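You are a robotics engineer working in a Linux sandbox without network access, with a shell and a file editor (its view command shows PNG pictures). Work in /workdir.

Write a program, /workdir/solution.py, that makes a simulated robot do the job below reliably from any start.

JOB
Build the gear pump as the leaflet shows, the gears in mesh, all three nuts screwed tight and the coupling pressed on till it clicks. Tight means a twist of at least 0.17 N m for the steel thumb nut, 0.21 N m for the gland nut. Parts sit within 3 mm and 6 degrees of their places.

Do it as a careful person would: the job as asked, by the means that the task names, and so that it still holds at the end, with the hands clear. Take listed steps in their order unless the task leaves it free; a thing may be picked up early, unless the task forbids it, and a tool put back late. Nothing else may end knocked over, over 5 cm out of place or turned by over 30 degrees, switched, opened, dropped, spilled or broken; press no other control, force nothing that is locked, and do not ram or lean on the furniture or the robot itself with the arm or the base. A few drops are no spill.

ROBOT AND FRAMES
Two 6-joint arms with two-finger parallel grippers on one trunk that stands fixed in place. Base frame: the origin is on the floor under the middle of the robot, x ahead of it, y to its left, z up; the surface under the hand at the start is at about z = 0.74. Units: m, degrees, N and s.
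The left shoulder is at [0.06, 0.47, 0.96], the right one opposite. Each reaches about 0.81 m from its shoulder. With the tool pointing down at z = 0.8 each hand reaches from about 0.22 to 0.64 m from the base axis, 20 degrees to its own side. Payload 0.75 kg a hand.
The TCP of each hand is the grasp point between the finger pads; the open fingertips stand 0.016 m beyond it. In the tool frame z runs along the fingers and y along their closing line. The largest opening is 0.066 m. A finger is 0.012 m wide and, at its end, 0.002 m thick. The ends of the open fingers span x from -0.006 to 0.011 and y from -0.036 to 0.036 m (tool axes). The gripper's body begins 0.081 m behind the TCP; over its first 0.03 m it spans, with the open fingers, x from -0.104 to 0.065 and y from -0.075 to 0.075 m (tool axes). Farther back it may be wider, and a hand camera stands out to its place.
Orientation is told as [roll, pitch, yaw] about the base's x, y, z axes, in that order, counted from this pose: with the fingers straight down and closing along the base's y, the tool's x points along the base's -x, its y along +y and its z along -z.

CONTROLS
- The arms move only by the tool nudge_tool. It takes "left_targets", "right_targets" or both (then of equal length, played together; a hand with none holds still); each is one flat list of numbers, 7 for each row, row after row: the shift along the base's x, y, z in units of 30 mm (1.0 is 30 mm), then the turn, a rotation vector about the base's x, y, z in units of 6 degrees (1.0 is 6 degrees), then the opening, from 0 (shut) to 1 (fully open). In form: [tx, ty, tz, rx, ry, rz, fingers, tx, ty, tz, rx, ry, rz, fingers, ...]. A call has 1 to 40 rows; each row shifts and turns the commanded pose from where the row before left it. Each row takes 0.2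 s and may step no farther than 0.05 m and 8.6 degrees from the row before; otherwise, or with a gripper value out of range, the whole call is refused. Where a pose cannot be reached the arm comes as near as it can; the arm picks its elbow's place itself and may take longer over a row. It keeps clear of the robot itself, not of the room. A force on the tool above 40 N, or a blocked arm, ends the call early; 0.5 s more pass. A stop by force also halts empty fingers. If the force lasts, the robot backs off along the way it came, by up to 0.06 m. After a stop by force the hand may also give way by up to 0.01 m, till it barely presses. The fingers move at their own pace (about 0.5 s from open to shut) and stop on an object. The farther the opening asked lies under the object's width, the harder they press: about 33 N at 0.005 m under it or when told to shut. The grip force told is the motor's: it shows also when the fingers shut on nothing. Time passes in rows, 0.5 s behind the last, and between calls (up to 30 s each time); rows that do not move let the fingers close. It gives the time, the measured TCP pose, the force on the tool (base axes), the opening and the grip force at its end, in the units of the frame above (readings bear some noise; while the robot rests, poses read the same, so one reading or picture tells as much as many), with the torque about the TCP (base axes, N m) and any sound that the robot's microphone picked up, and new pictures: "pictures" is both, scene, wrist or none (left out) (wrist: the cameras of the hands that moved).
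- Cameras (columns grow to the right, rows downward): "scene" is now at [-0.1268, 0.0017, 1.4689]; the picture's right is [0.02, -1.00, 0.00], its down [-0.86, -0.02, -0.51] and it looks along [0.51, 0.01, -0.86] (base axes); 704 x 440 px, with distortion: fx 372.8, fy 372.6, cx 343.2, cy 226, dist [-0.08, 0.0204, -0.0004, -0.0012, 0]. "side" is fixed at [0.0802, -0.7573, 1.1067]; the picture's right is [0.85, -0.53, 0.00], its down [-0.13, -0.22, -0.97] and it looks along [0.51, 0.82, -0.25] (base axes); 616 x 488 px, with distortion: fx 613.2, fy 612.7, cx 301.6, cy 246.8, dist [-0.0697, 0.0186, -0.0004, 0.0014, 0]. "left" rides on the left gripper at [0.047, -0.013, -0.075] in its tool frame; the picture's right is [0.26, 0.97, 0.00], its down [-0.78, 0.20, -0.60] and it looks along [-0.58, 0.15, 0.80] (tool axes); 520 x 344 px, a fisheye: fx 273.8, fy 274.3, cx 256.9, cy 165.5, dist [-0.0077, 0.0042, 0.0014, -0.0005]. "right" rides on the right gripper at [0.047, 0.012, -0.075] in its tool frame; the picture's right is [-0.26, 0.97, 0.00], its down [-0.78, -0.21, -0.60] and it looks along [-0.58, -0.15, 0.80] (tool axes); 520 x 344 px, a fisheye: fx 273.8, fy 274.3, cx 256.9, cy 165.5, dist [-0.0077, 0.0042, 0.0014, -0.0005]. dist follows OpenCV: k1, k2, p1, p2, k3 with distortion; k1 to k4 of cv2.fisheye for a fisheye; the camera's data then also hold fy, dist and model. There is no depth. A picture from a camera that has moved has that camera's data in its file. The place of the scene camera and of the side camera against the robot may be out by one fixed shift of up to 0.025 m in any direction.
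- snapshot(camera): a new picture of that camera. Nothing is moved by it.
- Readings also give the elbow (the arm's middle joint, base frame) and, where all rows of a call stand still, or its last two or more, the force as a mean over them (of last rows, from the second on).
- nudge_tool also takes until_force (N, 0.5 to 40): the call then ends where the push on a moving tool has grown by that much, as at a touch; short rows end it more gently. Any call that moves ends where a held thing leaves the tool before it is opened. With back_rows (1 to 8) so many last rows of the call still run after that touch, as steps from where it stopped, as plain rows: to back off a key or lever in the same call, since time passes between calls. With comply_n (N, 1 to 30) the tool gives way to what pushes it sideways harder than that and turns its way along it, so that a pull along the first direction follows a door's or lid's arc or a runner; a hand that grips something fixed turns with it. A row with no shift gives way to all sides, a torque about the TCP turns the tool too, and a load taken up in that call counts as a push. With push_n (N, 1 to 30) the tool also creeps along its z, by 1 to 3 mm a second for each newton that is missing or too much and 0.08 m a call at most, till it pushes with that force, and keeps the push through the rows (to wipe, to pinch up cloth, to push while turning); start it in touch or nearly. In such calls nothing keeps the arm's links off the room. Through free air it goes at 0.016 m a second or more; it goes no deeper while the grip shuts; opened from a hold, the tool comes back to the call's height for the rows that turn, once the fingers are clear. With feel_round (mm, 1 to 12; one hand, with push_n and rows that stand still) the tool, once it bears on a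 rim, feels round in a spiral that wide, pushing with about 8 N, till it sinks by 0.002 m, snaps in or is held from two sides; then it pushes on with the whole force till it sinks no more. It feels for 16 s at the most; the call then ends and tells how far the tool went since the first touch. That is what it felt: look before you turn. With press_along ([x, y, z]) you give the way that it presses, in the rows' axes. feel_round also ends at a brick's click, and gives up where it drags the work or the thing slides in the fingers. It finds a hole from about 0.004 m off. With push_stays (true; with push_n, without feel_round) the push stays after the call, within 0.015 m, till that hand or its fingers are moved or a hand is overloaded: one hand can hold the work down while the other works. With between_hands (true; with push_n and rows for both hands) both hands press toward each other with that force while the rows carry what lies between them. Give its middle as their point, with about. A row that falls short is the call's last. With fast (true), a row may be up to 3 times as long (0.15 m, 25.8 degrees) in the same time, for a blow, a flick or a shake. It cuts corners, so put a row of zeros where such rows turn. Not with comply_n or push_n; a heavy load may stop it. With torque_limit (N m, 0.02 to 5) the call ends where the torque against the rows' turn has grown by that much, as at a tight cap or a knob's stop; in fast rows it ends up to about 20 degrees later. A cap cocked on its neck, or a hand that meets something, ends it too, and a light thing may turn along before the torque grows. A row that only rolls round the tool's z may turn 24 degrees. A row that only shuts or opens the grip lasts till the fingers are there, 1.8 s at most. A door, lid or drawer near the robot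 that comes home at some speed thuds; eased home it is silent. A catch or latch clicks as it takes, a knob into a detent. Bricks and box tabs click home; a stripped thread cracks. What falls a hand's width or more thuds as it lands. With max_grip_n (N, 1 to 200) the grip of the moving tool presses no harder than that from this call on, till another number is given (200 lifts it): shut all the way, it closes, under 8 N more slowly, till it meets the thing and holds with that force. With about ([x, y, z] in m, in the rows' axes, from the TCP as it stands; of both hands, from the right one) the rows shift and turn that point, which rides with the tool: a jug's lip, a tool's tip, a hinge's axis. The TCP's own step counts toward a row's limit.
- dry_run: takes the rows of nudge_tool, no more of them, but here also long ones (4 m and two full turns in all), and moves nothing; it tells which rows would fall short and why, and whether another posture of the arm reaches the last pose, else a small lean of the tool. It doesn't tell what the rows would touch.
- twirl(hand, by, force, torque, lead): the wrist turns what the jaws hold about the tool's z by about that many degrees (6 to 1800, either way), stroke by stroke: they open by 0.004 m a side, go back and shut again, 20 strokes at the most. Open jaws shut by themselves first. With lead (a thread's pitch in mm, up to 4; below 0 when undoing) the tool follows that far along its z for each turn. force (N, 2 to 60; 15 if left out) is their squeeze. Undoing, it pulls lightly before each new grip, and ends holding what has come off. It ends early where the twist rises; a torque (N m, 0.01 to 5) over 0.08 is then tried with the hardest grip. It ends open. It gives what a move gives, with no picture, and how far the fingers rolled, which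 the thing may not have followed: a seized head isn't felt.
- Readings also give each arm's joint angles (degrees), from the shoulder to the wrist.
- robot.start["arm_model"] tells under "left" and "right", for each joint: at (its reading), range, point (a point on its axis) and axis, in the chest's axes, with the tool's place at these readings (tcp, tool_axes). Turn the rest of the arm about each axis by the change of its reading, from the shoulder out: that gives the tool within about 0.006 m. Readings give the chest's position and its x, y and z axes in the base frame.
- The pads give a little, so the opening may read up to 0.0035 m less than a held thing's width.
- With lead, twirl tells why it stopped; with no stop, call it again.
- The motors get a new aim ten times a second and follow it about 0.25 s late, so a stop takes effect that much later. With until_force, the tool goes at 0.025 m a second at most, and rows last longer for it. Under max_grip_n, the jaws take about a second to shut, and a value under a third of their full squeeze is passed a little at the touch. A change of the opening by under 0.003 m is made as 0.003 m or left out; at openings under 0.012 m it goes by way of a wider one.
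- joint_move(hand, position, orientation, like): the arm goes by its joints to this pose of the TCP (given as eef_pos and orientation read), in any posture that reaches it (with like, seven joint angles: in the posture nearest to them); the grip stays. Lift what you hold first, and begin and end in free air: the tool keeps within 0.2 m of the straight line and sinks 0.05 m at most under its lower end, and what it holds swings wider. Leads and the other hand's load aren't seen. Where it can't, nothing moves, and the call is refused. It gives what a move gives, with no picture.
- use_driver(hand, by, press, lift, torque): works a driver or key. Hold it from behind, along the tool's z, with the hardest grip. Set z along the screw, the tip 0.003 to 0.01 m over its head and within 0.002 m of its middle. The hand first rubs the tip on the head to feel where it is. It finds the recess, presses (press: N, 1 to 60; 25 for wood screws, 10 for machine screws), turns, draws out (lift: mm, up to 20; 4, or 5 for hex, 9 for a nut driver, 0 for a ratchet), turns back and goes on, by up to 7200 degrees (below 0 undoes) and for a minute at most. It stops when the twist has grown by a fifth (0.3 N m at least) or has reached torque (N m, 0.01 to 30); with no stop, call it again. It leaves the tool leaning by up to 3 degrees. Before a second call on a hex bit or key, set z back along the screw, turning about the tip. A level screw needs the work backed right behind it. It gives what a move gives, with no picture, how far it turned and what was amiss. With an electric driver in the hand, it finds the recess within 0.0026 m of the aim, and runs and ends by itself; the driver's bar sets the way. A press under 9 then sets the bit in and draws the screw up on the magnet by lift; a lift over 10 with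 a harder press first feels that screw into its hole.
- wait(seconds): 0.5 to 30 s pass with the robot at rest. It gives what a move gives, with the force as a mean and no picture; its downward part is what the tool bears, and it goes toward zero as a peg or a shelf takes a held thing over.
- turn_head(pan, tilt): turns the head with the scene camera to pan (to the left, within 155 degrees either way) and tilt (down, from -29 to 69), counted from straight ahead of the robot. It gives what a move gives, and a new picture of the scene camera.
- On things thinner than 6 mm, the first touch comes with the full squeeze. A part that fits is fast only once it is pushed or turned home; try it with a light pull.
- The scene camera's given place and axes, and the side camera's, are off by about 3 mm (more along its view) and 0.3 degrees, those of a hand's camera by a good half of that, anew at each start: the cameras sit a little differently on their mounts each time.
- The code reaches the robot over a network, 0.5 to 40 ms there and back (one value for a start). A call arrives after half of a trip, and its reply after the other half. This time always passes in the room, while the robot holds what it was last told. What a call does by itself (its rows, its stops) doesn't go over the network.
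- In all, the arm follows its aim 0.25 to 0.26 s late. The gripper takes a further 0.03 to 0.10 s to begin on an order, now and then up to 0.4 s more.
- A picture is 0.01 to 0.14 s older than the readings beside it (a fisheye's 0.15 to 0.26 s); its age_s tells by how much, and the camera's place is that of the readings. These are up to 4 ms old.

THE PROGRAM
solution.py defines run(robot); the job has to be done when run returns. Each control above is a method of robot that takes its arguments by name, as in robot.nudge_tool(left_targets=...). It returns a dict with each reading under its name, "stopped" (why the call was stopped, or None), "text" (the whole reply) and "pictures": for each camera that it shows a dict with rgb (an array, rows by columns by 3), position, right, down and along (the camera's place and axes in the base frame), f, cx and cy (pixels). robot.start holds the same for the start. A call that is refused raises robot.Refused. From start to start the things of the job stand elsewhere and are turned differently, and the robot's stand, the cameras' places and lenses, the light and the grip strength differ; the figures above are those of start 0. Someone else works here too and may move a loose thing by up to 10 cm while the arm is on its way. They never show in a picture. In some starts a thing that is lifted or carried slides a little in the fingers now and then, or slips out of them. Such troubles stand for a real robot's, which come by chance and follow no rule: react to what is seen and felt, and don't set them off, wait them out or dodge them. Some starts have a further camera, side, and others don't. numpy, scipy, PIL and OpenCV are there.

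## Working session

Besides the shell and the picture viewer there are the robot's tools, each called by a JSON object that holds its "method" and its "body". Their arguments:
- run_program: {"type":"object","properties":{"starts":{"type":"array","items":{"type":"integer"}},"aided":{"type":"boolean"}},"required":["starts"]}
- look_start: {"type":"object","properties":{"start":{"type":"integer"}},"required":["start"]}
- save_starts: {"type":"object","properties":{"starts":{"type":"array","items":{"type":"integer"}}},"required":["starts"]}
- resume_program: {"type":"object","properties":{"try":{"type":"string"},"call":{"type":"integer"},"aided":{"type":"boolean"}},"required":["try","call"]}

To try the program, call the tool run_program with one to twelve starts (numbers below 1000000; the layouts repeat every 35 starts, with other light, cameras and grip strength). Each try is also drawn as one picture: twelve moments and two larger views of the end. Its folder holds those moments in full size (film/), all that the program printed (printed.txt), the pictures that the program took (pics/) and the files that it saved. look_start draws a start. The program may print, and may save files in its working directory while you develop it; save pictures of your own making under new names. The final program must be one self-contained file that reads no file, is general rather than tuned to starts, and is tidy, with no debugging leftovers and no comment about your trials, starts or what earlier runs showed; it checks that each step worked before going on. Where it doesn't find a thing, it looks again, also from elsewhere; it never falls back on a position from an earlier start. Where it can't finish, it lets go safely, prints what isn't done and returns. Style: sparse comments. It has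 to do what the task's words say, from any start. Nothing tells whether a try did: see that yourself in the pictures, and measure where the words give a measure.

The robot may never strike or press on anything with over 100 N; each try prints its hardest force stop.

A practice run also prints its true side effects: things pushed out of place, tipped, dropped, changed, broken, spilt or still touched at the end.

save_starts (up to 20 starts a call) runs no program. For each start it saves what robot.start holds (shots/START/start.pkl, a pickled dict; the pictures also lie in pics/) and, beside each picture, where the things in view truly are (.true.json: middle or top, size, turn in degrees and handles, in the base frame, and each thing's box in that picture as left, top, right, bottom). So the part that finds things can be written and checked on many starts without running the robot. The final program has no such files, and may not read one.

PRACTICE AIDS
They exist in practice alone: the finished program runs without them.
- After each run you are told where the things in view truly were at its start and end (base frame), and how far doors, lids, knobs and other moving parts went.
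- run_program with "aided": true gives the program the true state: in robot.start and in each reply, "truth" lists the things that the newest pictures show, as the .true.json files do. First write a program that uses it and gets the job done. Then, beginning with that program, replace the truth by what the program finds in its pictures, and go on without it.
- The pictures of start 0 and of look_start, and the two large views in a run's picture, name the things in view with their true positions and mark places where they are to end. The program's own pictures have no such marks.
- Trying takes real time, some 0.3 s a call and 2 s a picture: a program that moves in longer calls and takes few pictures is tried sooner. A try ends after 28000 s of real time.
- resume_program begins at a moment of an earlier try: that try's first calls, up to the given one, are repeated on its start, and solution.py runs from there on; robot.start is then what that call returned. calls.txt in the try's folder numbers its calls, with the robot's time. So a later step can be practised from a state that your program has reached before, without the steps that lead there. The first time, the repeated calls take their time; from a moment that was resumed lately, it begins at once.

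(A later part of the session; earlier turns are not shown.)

```bash
cd /workdir; cat runs/040_start0/log.txt | grep -v "fit steel" | cut -c1-200
```

```text
range 75.90591102225268 5.905911022252684
steel thumb nut 0.3367271498362181 -13.877148494761752
  shut     #558 t941 [ 0.48  0.45 -1.02] [0.02 0.05 0.31] F [-2. -8.  4.] w 20.6 33.1
   fit held steel thumb nut [ 0.22 -0.11  0.   -0.46 -0.46  0.  ] 0.86 65 pic 4
   fit held steel thumb nut [-0.01 -0.06 -0.19  0.09  0.32  0.  ] 0.85 65 pic 5
   near   #567 [-3.5 -0.3  1.9] [ 0.  -0.2  0.3] 3.0
   land   #568 [-1.4 -0.7 -0.8] [ 0.1 -0.4  0.2] 3.0
   rake   #569 [ 0.6 -0.1 -2.1] [ 0.2 -0.5  0.2] 2.0
   press  #570 [ 0.6 -0.2 -6.1] [0.2 0.1 0.2] 6.0
   in     #571 [ 0.7 -0.2 -6.1] [0.2 0.1 0.2] 7.0
([0.0, 0.0], -10.0, 0, [74.0, 94.0])
  turn   #572 t961 [ 1.4  0.  -0.7] lag 0.3 F [-7. -9.  1.] M [0.22, 0.07, 0.12] 20.6 33.1 ([0.0, 0.0], -42.0, 0, [74.0, 94.0])
     seen [ 0.31 -0.01 74.04 -0.09 -0.22  0.  ]
  turn   #577 t969 [-0.1 -0.2  1.2] lag 0.0 F [-10. -12.   1.] M [0.3, 0.06, 0.06] 20.9 33.1 ([0.0, 0.0], -114.0, 0, [74.0, 94.0])
  turn   #581 t976 [ 0.9 -0.2  1. ] lag -0.0 F [ -7. -10.  -0.] M [0.3, -0.02, 0.06] 20.6 33.4 ([0.0, 0.0], 174.0, 0, [73.0, 94.0])
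  turn   #585 t982 [ 0.9 -0.   0.9] lag 0.1 F [ -7. -10.   0.] M [0.27, 0.02, 0.09] 20.6 33.2 ([0.0, 0.0], 107.0, 0, [73.0, 93.0])
  turn   #589 t989 [ 2.3 -0.1  0.4] lag 0.4 F [-3. -6. -1.] M [0.23, -0.01, 0.1] 20.9 32.9 ([0.0, 0.0], 33.0, 0, [73.0, 93.0])
     seen [ 0.4  -0.03 73.21 -0.02 -0.18  0.  ]
  turn   #594 t997 [ 0.5 -0.1 -0.2] lag -0.0 F [-12. -13.   2.] M [0.29, 0.03, 0.06] 20.3 32.9 ([0.0, 0.0], -39.0, 0, [73.0, 93.0])
  turn   #598 t1005 [ 2.   0.1 -0.7] lag -0.1 F [-11. -14.   1.] M [0.29, -0.09, 0.18] 20.6 33.3 ([0.0, 0.0], -104.0, 0, [73.0, 93.0])
  turn   #602 t1012 [ 0.8  0.2 -0.1] lag 0.1 F [-14. -15.   4.] M [0.21, 0.09, 0.11] 20.9 32.5 ([0.0, 0.0], -176.0, 0, [72.0, 93.0])
  turn   #606 t1019 [ 0.7 -0.1 -0.4] lag 0.1 F [-8. -9.  1.] M [0.34, 0.01, 0.05] 20.3 33.1 ([0.0, 0.0], 113.0, 0, [72.0, 92.0])
     seen [ 0.41 -0.17 72.36  0.07 -0.18  0.  ]
  turn   #611 t1027 [2.4 0.1 1.1] lag -0.2 F [ -9. -12.   4.] M [0.34, 0.02, 0.11] 20.3 32.9 ([0.0, 0.0], 48.0, 0, [72.0, 92.0])
  turn   #615 t1034 [1.2 0.1 0.4] lag -0.1 F [-12. -13.   2.] M [0.22, 0.1, 0.04] 20.9 33.2 ([0.0, 0.0], -22.0, 0, [72.0, 92.0])
  turn   #619 t1041 [ 0.7 -0.3 -0.4] lag 0.0 F [ -8. -10.   2.] M [0.28, 0.08, 0.09] 20.3 32.9 ([0.0, 0.0], -96.0, 0, [72.0, 92.0])
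  turn   #623 t1048 [ 1.7 -0.1 -0.3] lag -0.1 F [-6. -9.  1.] M [0.27, 0.04, 0.04] 20.6 33.5 ([0.0, 0.0], -163.0, 0, [72.0, 92.0])
     seen [ 0.58 -0.13 71.72 -0.02 -0.2  -0.  ]
  turn   #628 t1056 [ 2.2 -0.  -0.6] lag -0.3 F [ -8. -12.   2.] M [0.31, -0.01, 0.07] 20.9 33.2 ([0.0, 0.0], 127.0, 0, [71.0, 91.0])
  turn   #632 t1063 [ 2.  -0.2 -0.5] lag -0.2 F [ -9. -11.   0.] M [0.32, 0.02, 0.08] 20.6 33.1 ([0.0, 0.0], 54.0, 0, [71.0, 91.0])
  turn   #636 t1070 [ 1.7 -0.2 -0.2] lag 0.2 F [-6. -9.  1.] M [0.3, 0.07, 0.08] 20.6 32.9 ([0.0, 0.0], -12.0, 0, [71.0, 91.0])
  turn   #640 t1077 [ 1.3  0.  -0.3] lag 0.1 F [ -8. -12.   0.] M [0.27, -0.05, 0.14] 20.6 33.0 ([0.0, 0.0], -80.0, 0, [71.0, 91.0])
     seen [ 0.14  0.02 71.22 -0.09 -0.17 -0.  ]
  turn   #645 t1085 [ 2.   0.2 -0.5] lag -0.1 F [-11. -12.   2.] M [0.19, -0.09, 0.12] 20.6 33.0 ([0.0, 0.0], -156.0, 0, [71.0, 91.0])
  turn   #649 t1092 [ 2.1 -0.2 -0.4] lag 0.2 F [ -7. -10.  -1.] M [0.3, 0.0, 0.04] 20.6 33.1 ([0.0, 0.0], 138.0, 0, [70.0, 90.0])
  turn   #653 t1099 [ 2.7 -0.1 -0.6] lag 0.1 F [-5. -9. -0.] M [0.25, -0.01, 0.12] 20.9 33.2 ([0.0, 0.0], 68.0, 0, [70.0, 90.0])
  turn   #657 t1106 [ 2.   0.1 -0.4] lag 0.1 F [ -7. -10.  -0.] M [0.31, -0.06, 0.09] 20.6 32.6 ([0.0, 0.0], -5.0, 0, [70.0, 90.0])
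     seen [ 0.12 -0.19 70.33 -0.   -0.13  0.  ]
  turn   #662 t1114 [ 2.3 -0.1 -0.1] lag -0.4 F [ -9. -11.   1.] M [0.27, 0.04, 0.05] 20.6 33.4 ([0.0, 0.0], -73.0, 0, [70.0, 90.0])
  turn   #666 t1121 [ 1.2 -0.1 -0.5] lag 0.1 F [ -7. -10.   1.] M [0.26, 0.03, 0.07] 20.9 33.5 ([0.0, 0.0], -143.0, 0, [70.0, 90.0])
  turn   #670 t1128 [1.8 0.  0.4] lag -0.1 F [ -9. -11.   2.] M [0.32, 0.09, 0.12] 20.3 32.8 ([0.0, 0.0], 144.0, 0, [69.0, 89.0])
  turn   #674 t1135 [ 2.2 -0.1 -0.2] lag 0.0 F [ -8. -10.   2.] M [0.31, 0.12, 0.13] 20.6 33.2 ([0.0, 0.0], 78.0, 0, [69.0, 89.0])
     seen [ 0.19 -0.11 69.33 -0.   -0.14  0.  ]
  turn   #679 t1143 [ 1.2  0.  -0.4] lag -0.1 F [-10. -12.   2.] M [0.33, -0.04, 0.12] 20.9 33.0 ([0.0, 0.0], 7.0, 0, [69.0, 89.0])
  turn   #683 t1150 [ 1.4  0.1 -0.9] lag -0.1 F [ -9. -12.   1.] M [0.28, 0.03, 0.08] 20.3 33.4 ([0.0, 0.0], -66.0, 0, [69.0, 89.0])
  turn   #687 t1158 [ 1.3 -0.1 -0.5] lag -0.1 F [-6. -9.  0.] M [0.36, -0.03, 0.08] 20.6 33.0 ([0.0, 0.0], -132.0, 0, [69.0, 89.0])
  turn   #691 t1164 [ 0.1 -0.1 -0.8] lag 0.3 F [ -8. -10.   1.] M [0.23, -0.1, 0.11] 20.9 32.9 ([0.0, 0.0], 159.0, 0, [68.0, 88.0])
     seen [ 0.31 -0.13 68.57 -0.05 -0.14 -0.  ]
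  turn   #696 t1172 [ 0.2 -0.2 -1.1] lag 0.1 F [ -9. -12.   2.] M [0.32, 0.1, 0.1] 20.3 33.1 ([0.0, 0.0], 84.0, 0, [68.0, 88.0])
  turn   #700 t1179 [-0.4 -0.4 -0. ] lag 0.3 F [-7. -9.  1.] M [0.22, 0.07, 0.09] 20.6 33.2 ([0.0, 0.0], 17.0, 0, [68.0, 88.0])
  turn   #704 t1186 [-0.8  0.1  0.4] lag 1.6 F [ -8. -12.   2.] M [0.27, 0.03, 0.39] 20.6 33.4 ([0.0, 0.0], -34.0, 0, [68.0, 88.0])
     seen [ 0.1   0.05 68.08 -0.03 -0.14  0.  ]
  turn   #709 t1194 [0.4 0.1 0.3] lag 1.4 F [ -9. -13.   2.] M [0.28, -0.02, 0.35] 20.6 32.9 ([0.0, 0.0], -37.0, 0, [68.0, 88.0])
     seen [ 0.19 -0.08 68.19 -0.01 -0.13  0.  ]
  turn   #714 t1202 [-0.4 -0.2 -0. ] lag 1.0 F [ -8. -12.   2.] M [0.23, 0.02, 0.34] 20.6 33.3 ([0.0, 0.0], -37.0, 0, [68.0, 88.0])
     seen [ 0.39 -0.26 67.96 -0.1  -0.16 -0.  ]
  turn   #719 t1210 [0.9 0.1 0.8] lag 0.9 F [ -7. -11.   1.] M [0.19, 0.07, 0.3] 20.6 32.9 ([0.0, 0.0], -38.0, 0, [68.0, 88.0])
     seen [ 0.15 -0.16 68.15 -0.04 -0.17  0.  ]
  turn   #724 t1218 [0.6 0.2 0.3] lag 1.0 F [-10. -13.   3.] M [0.19, 0.05, 0.32] 20.6 33.0 ([0.0, 0.0], -38.0, 0, [68.0, 88.0])
     seen [ 0.44 -0.11 68.11  0.   -0.18 -0.  ]
  turn   #729 t1226 [ 0.5 -0.1  0.7] lag 1.0 F [ -8. -12.   1.] M [0.28, 0.05, 0.32] 20.3 32.7 ([0.0, 0.0], -39.0, 0, [68.0, 88.0])
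     seen [ 0.13 -0.18 68.24 -0.14 -0.09  0.  ]
STATE nuts call 732
relay [ 0.3  -0.08] 0.22144105994394359 25.0 -32.192844671985426 -13.660714099670468
   fit gland nut [ 0.03 -1.09 -1.29  0.    0.    0.39] 0.8 109 pic 21
   fit gland nut [ 0.65 -0.46 -0.36 -0.02  0.03  0.02] 0.71 116 pic 22
   fit gland nut [ 0.07 -0.19  0.   -0.05  0.01  0.09] 0.76 133 pic 23
  shut     #742 t1243 [-1.62 -1.37 -1.59] [-0.26  0.12  0.11] F [-1. -1.  3.] w 29.0 33.2
   # 743 nudge_tool stopped in row 7 (right hand): the held thing left the tool; the commanded pose is now the measured one | stopped in row 7 (right hand): the held thing left the tool; the commanded
  put      #749 t1255 [-0.32 -0.02 -2.48] [ 0.12 -0.03 -0.14] F [1. 1. 2.] w 0.0 25.5
STATE relayed call 754
gland nut 0.287717104535725 -3.8045228557642514
   fit gland nut [ 0.37 -1.06  0.08  0.   -0.   -0.01] 0.06 7 pic 24
   fit gland nut [-0.69 -0.62 -0.03  0.   -0.    0.01] 0.07 11 pic 25
   fit gland nut [ 0.02 -0.2   0.51  0.01  0.01  0.01] 0.07 10 pic 26
  shut     #763 t1278 [-1.53 -0.06 -3.41] [ 0.25 -0.16 -0.31] F [-1.  4.  3.] w 0.0 26.3
   fit held gland nut [-0.09  0.08 -0.17 -0.27 -0.31 -0.  ] 0.06 3 pic 27
   fit held gland nut [-0.2   0.13 -0.43 -0.39 -0.48 -0.  ] 0.25 15 pic 28
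   down18 #771 [-4.2 -6.3 17.3] [-0.1 -0.2 -0.7] 2.0
   down10 #772 [-1.4 -6.6 12.7] [-0.4 -0.5 -0.4] 3.0
   down5  #773 [-4.3 -7.3  5. ] [-0.2  0.1 -0.6] 2.0
   down0  #774 [-1.9 -6.   3.1] [-0.7 -0.4 -0.4] 3.0
   down-4 #775 [-3.6 -5.9 -2.7] [-0.2 -0.  -0.1] 2.0
([-214.0, -262.0], -77.0, 0, [0.0, 20.0])
   rake   #777 [-3.1 -6.7 -4. ] [-0.2  0.  -0.4] 2.0
   down-10 #779 [ -2.  -10.8  -8.4] [-0.4 -0.1 -0.5] 3.0
([-214.0, -262.0], -77.0, 0, [0.0, 20.0])
   down-16 #781 [ -3.1 -11.  -15.3] [-0.1 -0.1 -0.2] 2.0
([-214.0, -262.0], -77.0, 0, [0.0, 20.0])
   down-22 #783 [ -3.1 -12.4 -22.8] [-0.   0.  -0.7] 3.0
([-214.0, -262.0], -77.0, 0, [0.0, 20.0])
STATE gland_on call 783
```

```bash
cd /workdir; ls; wc -l src/*.py lib*.py tools/*.py; cat mk.sh
```

```text
__pycache__
blob.py
exp1.py
exp10.py
exp11.py
exp12.py
exp13.py
exp14.py
exp15.py
exp16.py
exp17.py
exp18.py
exp19.py
exp2.py
exp20.py
exp21.py
exp22.py
exp23.py
exp24.py
exp25.py
exp26.py
exp3.py
exp4.py
exp5.py
exp6.py
exp7.py
exp8.py
exp9.py
lib1.py
lib2.py
lib3.py
mk.sh
pics
runs
shots
solution.py
src
start0
tools
    84 src/a_geom.py
   251 src/b_vision.py
   104 src/c_models.py
   110 src/d_chain.py
   162 src/e_arm.py
    60 src/f_plan.py
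   128 src/g_work.py
    23 lib1.py
    96 lib2.py
    78 lib3.py
    38 tools/ba.py
     2 tools/blob.py
    29 tools/cal.py
    38 tools/cam.py
    55 tools/dev.py
   103 tools/devhead.py
     4 tools/dl.py
    26 tools/err0.py
    34 tools/err1.py
    24 tools/explib.py
    72 tools/fing.py
    12 tools/fr0.py
    14 tools/fr1.py
    41 tools/fr2.py
    14 tools/fr3.py
    16 tools/fr4.py
    49 tools/fr5.py
    18 tools/fr6.py
    18 tools/fused.py
    39 tools/jig0.py
    16 tools/jig1.py
    19 tools/jig2.py
    31 tools/kin.py
    42 tools/mock.py
    16 tools/mont.py
    20 tools/mount.py
    15 tools/parts0.py
    74 tools/parts1.py
    28 tools/pl0.py
    14 tools/pl1.py
    13 tools/pl2.py
    17 tools/plot.py
    15 tools/stiff.py
    14 tools/tq.py
  2076 total
#!/bin/sh
cat src/[a-y]_*.py tools/devhead.py "$@" > solution.py && python3 -m py_compile solution.py
```

```bash
cd /workdir; cat src/a_geom.py src/b_vision.py src/c_models.py
```

```text
"""Builds the gear pump with two soft arms, steering each hand by its own camera."""
import cv2
import numpy as np
from scipy import ndimage
from scipy.spatial import ConvexHull
from scipy.spatial.transform import Rotation

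MM = 1e-3
DEG = np.pi / 180
DOWN = np.diag([-1.0, 1.0, -1.0])
UP = np.array([0.0, 0.0, 1.0])


# ---------------------------------------------------------------- geometry

def rot(vector):
    return cv2.Rodrigues(np.asarray(vector, float))[0]


def rotvec(matrix):
    return Rotation.from_matrix(matrix).as_rotvec()


def frame(p=(0, 0, 0), R=np.eye(3)):
    T = np.eye(4)
    T[:3, :3], T[:3, 3] = R, p
    return T


def inv(T):
    return frame(-T[:3, :3].T @ T[:3, 3], T[:3, :3].T)


def apply(T, points):
    return np.asarray(points) @ T[:3, :3].T + T[:3, 3]


def step(v):
    return frame(v[:3], rot(v[3:]))


def unstep(T):
    return np.r_[T[:3, 3], rotvec(T[:3, :3])]


def adjoint(T):
    """Carries a small step in frame T over to T's parent frame."""
    R = T[:3, :3]
    return np.block([[R, np.cross(T[:3, 3], R.T).T], [np.zeros((3, 3)), R]])


def upright(p, yaw=0.0):
    return frame(p, rot(UP * yaw))


def shifted(T, d):
    return frame(T[:3, 3] + d, T[:3, :3])


def yaw_of(T):
    return np.arctan2(T[1, 0] - T[0, 1], T[0, 0] + T[1, 1])


def tilt_of(T):
    return np.arccos(np.clip(T[2, 2], -1, 1))


def wrap(angle, period=2 * np.pi):
    return (angle + period / 2) % period - period / 2


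def unit(v):
    return v / (np.linalg.norm(v, axis=-1, keepdims=True) + 1e-12)


def spread(*sigma):
    """Covariance of a pose from its sigmas: three in mm, three in degrees."""
    return np.diag((np.array(sigma, float) * np.repeat([MM, DEG], 3)) ** 2)


def leaning(p, heading, lean):
    """Tool pose with level jaws, its fingers leaning from straight down toward heading."""
    return frame(p, rot(UP * heading) @ rot([0, -lean, 0]) @ DOWN)


# ---------------------------------------------------------------- pictures

class View:
    """One picture with its lens model."""

    def __init__(self, picture):
        self.rgb = np.asarray(picture["rgb"], np.float32)
        self.focal = np.array([picture["f"], picture.get("fy", picture["f"])])
        self.centre = np.array([picture["cx"], picture["cy"]])
        self.dist = np.r_[np.asarray(picture.get("dist", []), float), np.zeros(5)]
        self.fisheye = picture.get("model") == "fisheye"
        u, _, v = np.linalg.svd(np.array([picture[k] for k in ("right", "down", "along")], float).T)
        self.pose = frame(picture["position"], u @ v)
        self.free = np.zeros(self.rgb.shape[:2], np.uint8)
        self.free[3:-3, 3:-3] = 1
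        soft = np.sqrt(cv2.GaussianBlur(self.rgb, (0, 0), 0.7) + 8)
        soft *= 10 / np.percentile(soft, 75, axis=(0, 1))
        self.dx = cv2.Scharr(soft.astype(np.float32), -1, 1, 0) / 32
        self.dy = cv2.Scharr(soft.astype(np.float32), -1, 0, 1) / 32
        self.noise = float(np.median(np.abs(self.dx))) * 1.5 + 0.005

    def project(self, X):
        d = self.dist
        if self.fisheye:
            r = np.hypot(X[..., 0], X[..., 1]) + 1e-12
            a = np.arctan2(r, X[..., 2])
            xy = X[..., :2] * (a * np.polyval([*d[3::-1], 1], a * a) / r)[..., None]
        else:
            xy = X[..., :2] / np.maximum(X[..., 2:], 1e-3)
            xy = xy + self._radial(xy)
        return xy * self.focal + self.centre

    def _radial(self, xy):
        d, x, y = self.dist, xy[..., 0], xy[..., 1]
        r2 = np.minimum(x * x + y * y, 3.0)
        k = r2 * (d[0] + r2 * (d[1] + r2 * d[4]))
        return np.stack([x * k + 2 * d[2] * x * y + d[3] * (r2 + 2 * x * x),
                         y * k + 2 * d[3] * x * y + d[2] * (r2 + 2 * y * y)], -1)

    def rays(self, uv):
        bent = (np.asarray(uv, float) - self.centre) / self.focal
        if self.fisheye:
            r = np.linalg.norm(bent, axis=-1, keepdims=True) + 1e-12
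            a = r
            for _ in range(5):
                a = r / np.polyval([*self.dist[3::-1], 1], a * a)
            return np.concatenate([bent / r * np.sin(a), np.cos(a)], -1)
        xy = bent
        for _ in range(10):
            xy = bent - self._radial(xy)
        return unit(np.concatenate([xy, np.ones_like(xy[..., :1])], -1))

    def pixels(self, points):
        return self.project(apply(inv(self.pose), points))

    def on_level(self, uv, z):
        ray = self.rays(uv) @ self.pose[:3, :3].T
        return self.pose[:3, 3] + ray * (z - self.pose[2, 3]) / np.minimum(ray[..., 2:], -1e-3)

    def sample(self, image, uv, mode=cv2.INTER_LINEAR):
        uv = np.asarray(uv, np.float32)
        flat = uv.reshape(-1, uv.shape[-2], 2) if uv.ndim > 2 else uv[None]
        out = cv2.remap(image, flat[..., 0], flat[..., 1], mode)
        return out.reshape(uv.shape[:-1] + image.shape[2:])

    def is_free(self, uv):
        return self.sample(self.free, uv, cv2.INTER_NEAREST) > 0

    def cover(self, X, margin=3):
        """Marks the picture of the convex hull of X (camera axes) as hidden."""
        i, j = np.triu_indices(len(X), 1)
        t = np.linspace(0, 1, 7)[:, None, None]
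        X = (X[i] * t + X[j] * (1 - t)).reshape(-1, 3)
        hull = cv2.convexHull(np.round(self.project(X[X[:, 2] > 0])).astype(np.int32))
        cv2.fillConvexPoly(self.free, hull, 0)
        cv2.polylines(self.free, [hull], True, 0, 2 * margin)

    def contrast(self, uv, normal, sign):
        """Edge strength across normal; sign says whether the far side is brighter (0: either)."""
        g = (self.sample(self.dx, uv, cv2.INTER_CUBIC) * normal[..., :1]
             + self.sample(self.dy, uv, cv2.INTER_CUBIC) * normal[..., 1:])
        return np.where(g.sum(-1) * sign < 0, 0, np.linalg.norm(g, axis=-1)) * self.is_free(uv)


# ---------------------------------------------------------------- shapes and their fit

def circle(x, y, r, n=40):
    a = np.arange(n) * 2 * np.pi / n
    return np.stack([x + r * np.cos(a), y + r * np.sin(a)], 1)


class Shape:
    """Edges and convex blocks of a thing, given in mm; outlines run anticlockwise."""

    def __init__(self):
        self.edges = np.zeros((0, 8))
        self.blocks = []
        self.cloud = np.zeros((0, 3))

    def line(self, points, sign=0, weight=1.0, closed=True, gap=1.0):
        points = np.asarray(points, float)
        if closed:
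            points = np.vstack([points, points[:1]])
        along = np.r_[0, np.cumsum(np.linalg.norm(np.diff(points, axis=0), axis=1))]
        n = max(3, int(along[-1] / gap))
        s = (np.arange(n) + 0.5) * along[-1] / n
        k = np.searchsorted(along, s) - 1
        tangent = unit(points[k + 1] - points[k])
        at = points[k] + tangent * (s - along[k])[:, None]
        self.edges = np.vstack([self.edges, np.c_[at * MM, tangent, np.full(n, sign), np.full(n, weight)]])
        return self

    def rim(self, outline, z, sign=0, weight=1.0):
        return self.line(np.c_[outline, np.full(len(outline), z)], sign, weight)

    def block(self, outline, z0, z1, top=1.0, foot=1.0, side=1.0):
        for z, weight in ((z1, top), (z0, foot)):
            if weight:
                self.rim(outline, z, weight=weight)
        outline = outline * MM
        run = np.roll(outline, -1, 0) - outline
        normal = unit(np.c_[run[:, 1], -run[:, 0]])
        planes = np.vstack([np.c_[normal, np.zeros(len(run)), (normal * outline).sum(1)],
                            [0, 0, 1, z1 * MM], [0, 0, -1, -z0 * MM]])
        self.blocks.append((outline, planes, z0 * MM, z1 * MM, side))
        grid = np.mgrid[tuple(slice(a, b, 4 * MM) for a, b in zip(outline.min(0), outline.max(0)))].reshape(2, -1).T
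        top = grid[(grid @ normal.T < planes[:-2, 3]).all(1)]
        wall = np.vstack([p + np.outer(np.arange(0, 1, min(1, 3 * MM / np.linalg.norm(d))), d) for p, d in zip(outline, run)])
        wall = wall[::max(1, int(2 * MM * len(wall) / np.linalg.norm(run, axis=1).sum()))]
        self.cloud = np.vstack([self.cloud, np.c_[top, np.full(len(top), z1 * MM)]]
                               + [np.c_[wall, np.full(len(wall), z * MM)] for z in np.arange(z1, z0, -4.0)])
        return self

    def outline_from(self, eye):
        """All edges, with the blocks' upright silhouettes as they are seen from eye."""
        rows = [self.edges]
        for outline, planes, z0, z1, side in self.blocks:
            facing = planes[:-2, :3] @ eye > planes[:-2, 3]
            for k in np.nonzero(facing != np.roll(facing, 1))[0] if side else ():
                z = np.arange(z0 + MM, z1 - 0.9 * MM, MM)
                rows.append(np.array([[*outline[k], h, 0, 0, 1, 0, side] for h in z]).reshape(-1, 8))
        return np.vstack(rows)

    def hides(self, eye, points):
        hidden = np.zeros(len(points), bool)
        for _, planes, *_ in self.blocks:
            start = planes[:, :3] @ eye - planes[:, 3] + 0.15 * MM
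            rate = (points - eye) @ planes[:, :3].T
            t = -start / np.where(np.abs(rate) < 1e-12, 1e-12, rate)
            enter = np.where(rate < 0, t, 0).max(1)
            hidden |= enter < np.minimum(np.where(rate >= 0, t, 1).min(1), 1)
        return hidden


class Outline:
    """The visible edge points of some placed shapes, in the frame that is being fitted."""

    def __init__(self, view, T, things, screens=(), spacing=2.5):
        eye = inv(T)[:3, 3]
        rows = []
        for shape, place in things:
            e = shape.outline_from(apply(inv(place), eye))
            rows.append(np.c_[apply(place, e[:, :3]), e[:, 3:6] @ place[:3, :3].T, e[:, 6:]])
        e = np.vstack(rows)
        X = apply(T, e[:, :3])
        uv = view.project(X)
        run = view.project(apply(T, e[:, :3] + e[:, 3:6] * MM)) - uv
        length = np.linalg.norm(run, axis=1)
        keep = view.is_free(uv) & (X[:, 2] > 0.01)
        keep &= np.diff(np.floor(np.cumsum(np.minimum(length / spacing, 1))), prepend=0) > 0
        for shape, place in [*things, *screens]:
            k = np.nonzero(keep)[0]
            keep[k] = ~shape.hides(apply(inv(place), eye), apply(inv(place), e[k, :3]))
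        self.points, self.sign, self.weight = e[keep, :3], e[keep, 6], e[keep, 7]
        self.uv, self.tangent = uv[keep], unit(run[keep])
        self.normal = np.c_[-self.tangent[:, 1], self.tangent[:, 0]]

    def __len__(self):
        return len(self.points)

    def slopes(self, view, T):
        """Picture motion of each point for a small step of the frame."""
        moved = [view.project(apply(T @ step(d), self.points)) for d in np.eye(6) * 1e-5]
        return (np.stack(moved, -1) - self.uv[..., None]) / 1e-5

    def match(self, view, reach):
        """Offset along the normal to the likeliest edge within reach pixels, and its quality."""
        s = np.arange(-reach - 1, reach + 1.01, 0.5)
        uv = self.uv[:, None] + s[:, None] * self.normal[:, None]
        g = np.mean([view.contrast(uv + t * self.tangent[:, None], self.normal[:, None], self.sign[:, None])
                     for t in (-1.0, 0.0, 1.0)], 0)
        a, b, c = g[:, :-2], g[:, 1:-1], g[:, 2:]
        quality = b * b / (b * b + (5 * view.noise) ** 2) * ((b > a) & (b >= c) & (np.minimum(a, c) > 0))
        k = (quality * b ** 0.3 * np.exp(-(s[1:-1] / reach) ** 2)).argmax(1)
        i = np.arange(len(k))
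        a, b, c = a[i, k], b[i, k], c[i, k]
        return s[1:-1][k] + 0.25 * (a - c) / np.minimum(a - 2 * b + c, -1e-9), quality[i, k]

    def shifts(self, view, reach, count):
        """The picture shifts at which the outline lies best on edges."""
        s = np.arange(-reach, reach + 0.1, 1.0)
        grid = np.stack(np.meshgrid(s, s), -1).reshape(-1, 2)
        k = np.unique(np.linspace(0, len(self) - 1, 250).astype(int))
        g = view.contrast(self.uv[k, None] + grid, self.normal[k, None], self.sign[k, None])
        score = (self.weight[k] @ (g / (g + 8 * view.noise))).reshape(len(s), len(s))
        score = cv2.GaussianBlur(score, (0, 0), 0.8)
        peaks = np.nonzero((score == ndimage.maximum_filter(score, 5)).ravel())[0]
        return grid[peaks[np.argsort(-score.ravel()[peaks])[:count]]]


class Fit:
    """A fitted pose; info is what the picture tells of it, support the share of edges found."""

    def __init__(self, pose, info=np.zeros((6, 6)), support=0.0, count=0.0, strain=0.0):
        self.pose, self.info, self.support, self.count, self.strain = pose, info, support, count, strain


def fit(view, guess, cov, things, screens=(), search=0, tries=3, reach=4.0):
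    """Fits the pose (world axes) of placed shapes; cov is the doubt about guess in its own axes."""
    T0 = inv(view.pose) @ guess
    prior = np.linalg.inv(cov + np.eye(6) * 1e-12)

    def outline(T):
        back = inv(view.pose @ T)
        return Outline(view, T, things, [(shape, back @ place) for shape, place in screens])

    def settle(T):
        for r in (reach, reach, (reach + 2) / 2, 2.0, 1.5, 1.5):
            o = outline(T)
            if len(o) < 8:
                return Fit(guess)
            offset, quality = o.match(view, r)
            J = np.einsum("ni,nij->nj", o.normal, o.slopes(view, T))
            off, d = unstep(inv(T0) @ T), np.zeros(6)
            for width in (r, r / 2, r / 3, r / 3):
                w = o.weight * quality / (1 + ((offset - J @ d) / width) ** 2) ** 2
                info = (J.T * w) @ J / 0.8 ** 2
                d = np.linalg.solve(info + prior, (J.T * w) @ offset / 0.8 ** 2 - prior @ off)
            T = T @ step(d)
        found = (o.weight * quality) @ (np.abs(offset - J @ d) < 0.8)
        return Fit(view.pose @ T, info, found / o.weight.sum(), found, (off + d) @ prior @ (off + d))

    starts = [T0]
    o = outline(T0)
    if search and len(o) >= 8:
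        J = o.slopes(view, T0).reshape(-1, 6)
        gain = np.linalg.solve(J.T @ J * 10 / len(o) + prior, J.T * 10 / len(o))
        starts += [T0 @ step(gain @ np.tile(s, len(o))) for s in o.shifts(view, search, tries)]
    return max((settle(T) for T in starts), key=lambda f: f.count * f.support - 0.5 * f.strain)



# ---------------------------------------------------------------- the things, in mm

def rectangle(x0, x1, y0, y1):
    return np.array([[x0, y0], [x1, y0], [x1, y1], [x0, y1]], float)


def lozenge(extra=0.0):
    half, flat, end, radius = 28 + extra, 26.95, 54.0, 13 + extra
    d = np.array([half, flat - end])
    a = np.arctan2(d[1], d[0]) + np.arccos(radius / np.linalg.norm(d))
    t = np.linspace(a, np.pi - a, 14)
    side = np.vstack([[half, flat], np.c_[radius * np.cos(t), end + radius * np.sin(t)], [-half, flat]])
    return np.vstack([side, -side])


BORE, DOWEL, STUD = (0.0, 12.5), (14.0, 36.0), (0.0, 54.0)
BODY_TOP, STUD_TOP, CASE_TOP, COVER_TOP = 42.0, 80.0, 58.0, 68.0
HERE = np.eye(4)


def jig_shape():
    s = Shape().block(rectangle(-51.64, 51.64, -91.59, 91.59), 1.2, 10.9, top=0.6)
    s.rim(rectangle(-48.71, -37.99, 16.28, 67.36), 10.9, -1, 0.5)
    s.block(lozenge(0.14), 10.9, BODY_TOP, foot=0, side=0.3).block(rectangle(-52, 52, -8, 8), 17, 33, 0, 0, 0)
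    for b in (-1, 1):
        for a in (-1, 1):
            s.rim(circle(a * 40, b * 80, 5.11), 15.3, -1, 0.5)
        s.rim(circle(0, b * BORE[1], 7.86), BODY_TOP, 1, 1.5)
        s.rim(circle(DOWEL[0], b * DOWEL[1], 3.56), BODY_TOP, 1, 1.5)
        s.block(circle(0, b * STUD[1], 3, 24), BODY_TOP, STUD_TOP - 1.4, top=0.3, foot=0, side=0.3)
    return s


def plate_shape(height):
    s = Shape().block(lozenge(), 0, height, foot=0.5, side=0.3)
    for b in (-1, 1):
        s.rim(circle(0, b * STUD[1], 3.25), height, 1, 2).rim(circle(DOWEL[0], b * DOWEL[1], 4.0), height, 1, 2)
    return s


def case_shape():
    s, a = plate_shape(16), np.linspace(-0.45, np.pi + 0.45, 30)
    for b in (-1, 1):
        s.line(np.c_[b * 15.35 * np.cos(a), b * (BORE[1] + 15.35 * np.sin(a)), np.full(30, 16)], 0, 0.7, False)
    return s


def cover_shape():
    s = plate_shape(9.8).block(circle(0, -BORE[1], 7.5), 9.8, 18.9, foot=0.2, side=0.2)
    return s.block(circle(0, BORE[1], 11.0), 9.8, 23.2, foot=0.2, side=0.2).rim(circle(0, BORE[1], 7.85), 23.2, 1, 0.7)


def gear_shape(length):
    s = Shape().block(circle(0, 0, 9.4, 10), 11, 26, 0, 0, 0)
    for k in range(10):
        tooth = np.array([[9.4, -1.8], [12, -1.7], [14.9, -0.3], [14.9, 0.3], [12, 1.7], [9.4, 1.8]])
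        tooth = tooth @ rot(UP * k * np.pi / 5)[:2, :2].T
        s.block(tooth, 11, 26, 0, 0, 0.7)
        for z in (11, 26):
            s.line(np.c_[tooth, np.full(6, z)], 0, 0.7, False)
    s.block(circle(0, 0, 4, 24), 1, 11, 0, 0.5, 0.5)
    return s.block(circle(0, 0, 4, 24), 26, length - 1, 0, 0, 0.5).rim(circle(0, 0, 2.85), length, 0, 0.5)


JIG, CASE, COVER, DRIVE, IDLER = jig_shape(), case_shape(), cover_shape(), gear_shape(82), gear_shape(43.5)
RACK = Shape().block(rectangle(-20.2, 20.2, -105.5, 105.5), 0, 15.2, foot=0.3, side=0.3)
BUSH = Shape().block(circle(0, 0, 7.74), 1.1, 13.6).rim(circle(0, 0, 3.95), 13.5, 1, 0.3)
SEAL = Shape().block(circle(0, 0, 7.26), 0.5, 14).rim(circle(0, 0, 4.1), 14, 1, 0.7)
PIN = Shape().block(circle(0, 0, 3.9, 24), 1, 36, 0, 0.5, 1).rim(circle(0, 0, 2.6), 37, 0, 0.5)
NUT = Shape().block(circle(0, 0, 11), 10, 19.6, 0, 0.4, 0.3).block(circle(0, 0, 7.5), 0, 10, 0, 0.4, 0.3)
NUT.rim(circle(0, 0, 10.45), 20).rim(circle(0, 0, 3.1), 19.7, 1, 1.5)
GLAND = Shape().block(circle(0, 0, 14.9), 0, 19.5, top=0).rim(circle(0, 0, 14.54), 20).rim(circle(0, 0, 4.5), 19.6, 1)
COUPLING = Shape().block(circle(0, 0, 12.2), 0, 24)
COUPLING.rim(circle(0, 0, 12.2), 14.47, -1, 0.5).rim(circle(0, 0, 12.2), 12.25, 1, 0.5)

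FINGER_EDGES = [[(8.72, 2.28, 15.92), (16.08, 17.07, -20), 0.12, 0.9], [(-0.94, 0, 15.78), (8.57, 0.09, 15.83), 0.2, 0.8],
                [(-13.59, 3.4, -20), (-0.93, 0, 15.78), 0.0, 0.9]]
FINGER_HULLS = [np.array([[8.7, 0, 16], [8.7, 2.3, 16], [-0.9, 0, 16], [-0.9, 2.3, 16],
                          [22, 29, -48], [22, 5, -48], [-28, 7, -60], [-28, 30, -60]]),
                np.array([[x, y, z] for y in (5, 33)
                          for x, z in ((20, -43), (27, -45), (31, -52), (29, -60), (25, -72), (-24, -72), (-28, -55))])]


def finger_shape(width):
    s = Shape()
    for side in (-1, 1):
        for a, b, t0, t1 in FINGER_EDGES:
            ends = np.array([np.add(a, t * np.subtract(b, a)) for t in (t0, t1)])
            s.line(((ends + [0, width / MM / 2, 0]) * [1, side, 1])[::side], -1, closed=False, gap=0.5)
    return s


def finger_hulls(width):
    return [(hull * MM + [0, width / 2, 0]) * [1, side, 1] for hull in FINGER_HULLS for side in (-1, 1)]


def box(xs, ys, zs):
    return np.array([[x, y, z] for x in xs for y in ys for z in zs]) * MM


HAND_HULLS = [box((-104, 65), (-75, 75), (-81, -150)), box((35, 60), (-25, 25), (-65, -90))]
TIP = np.array([8.7, 0.0, 16.0]) * MM
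```

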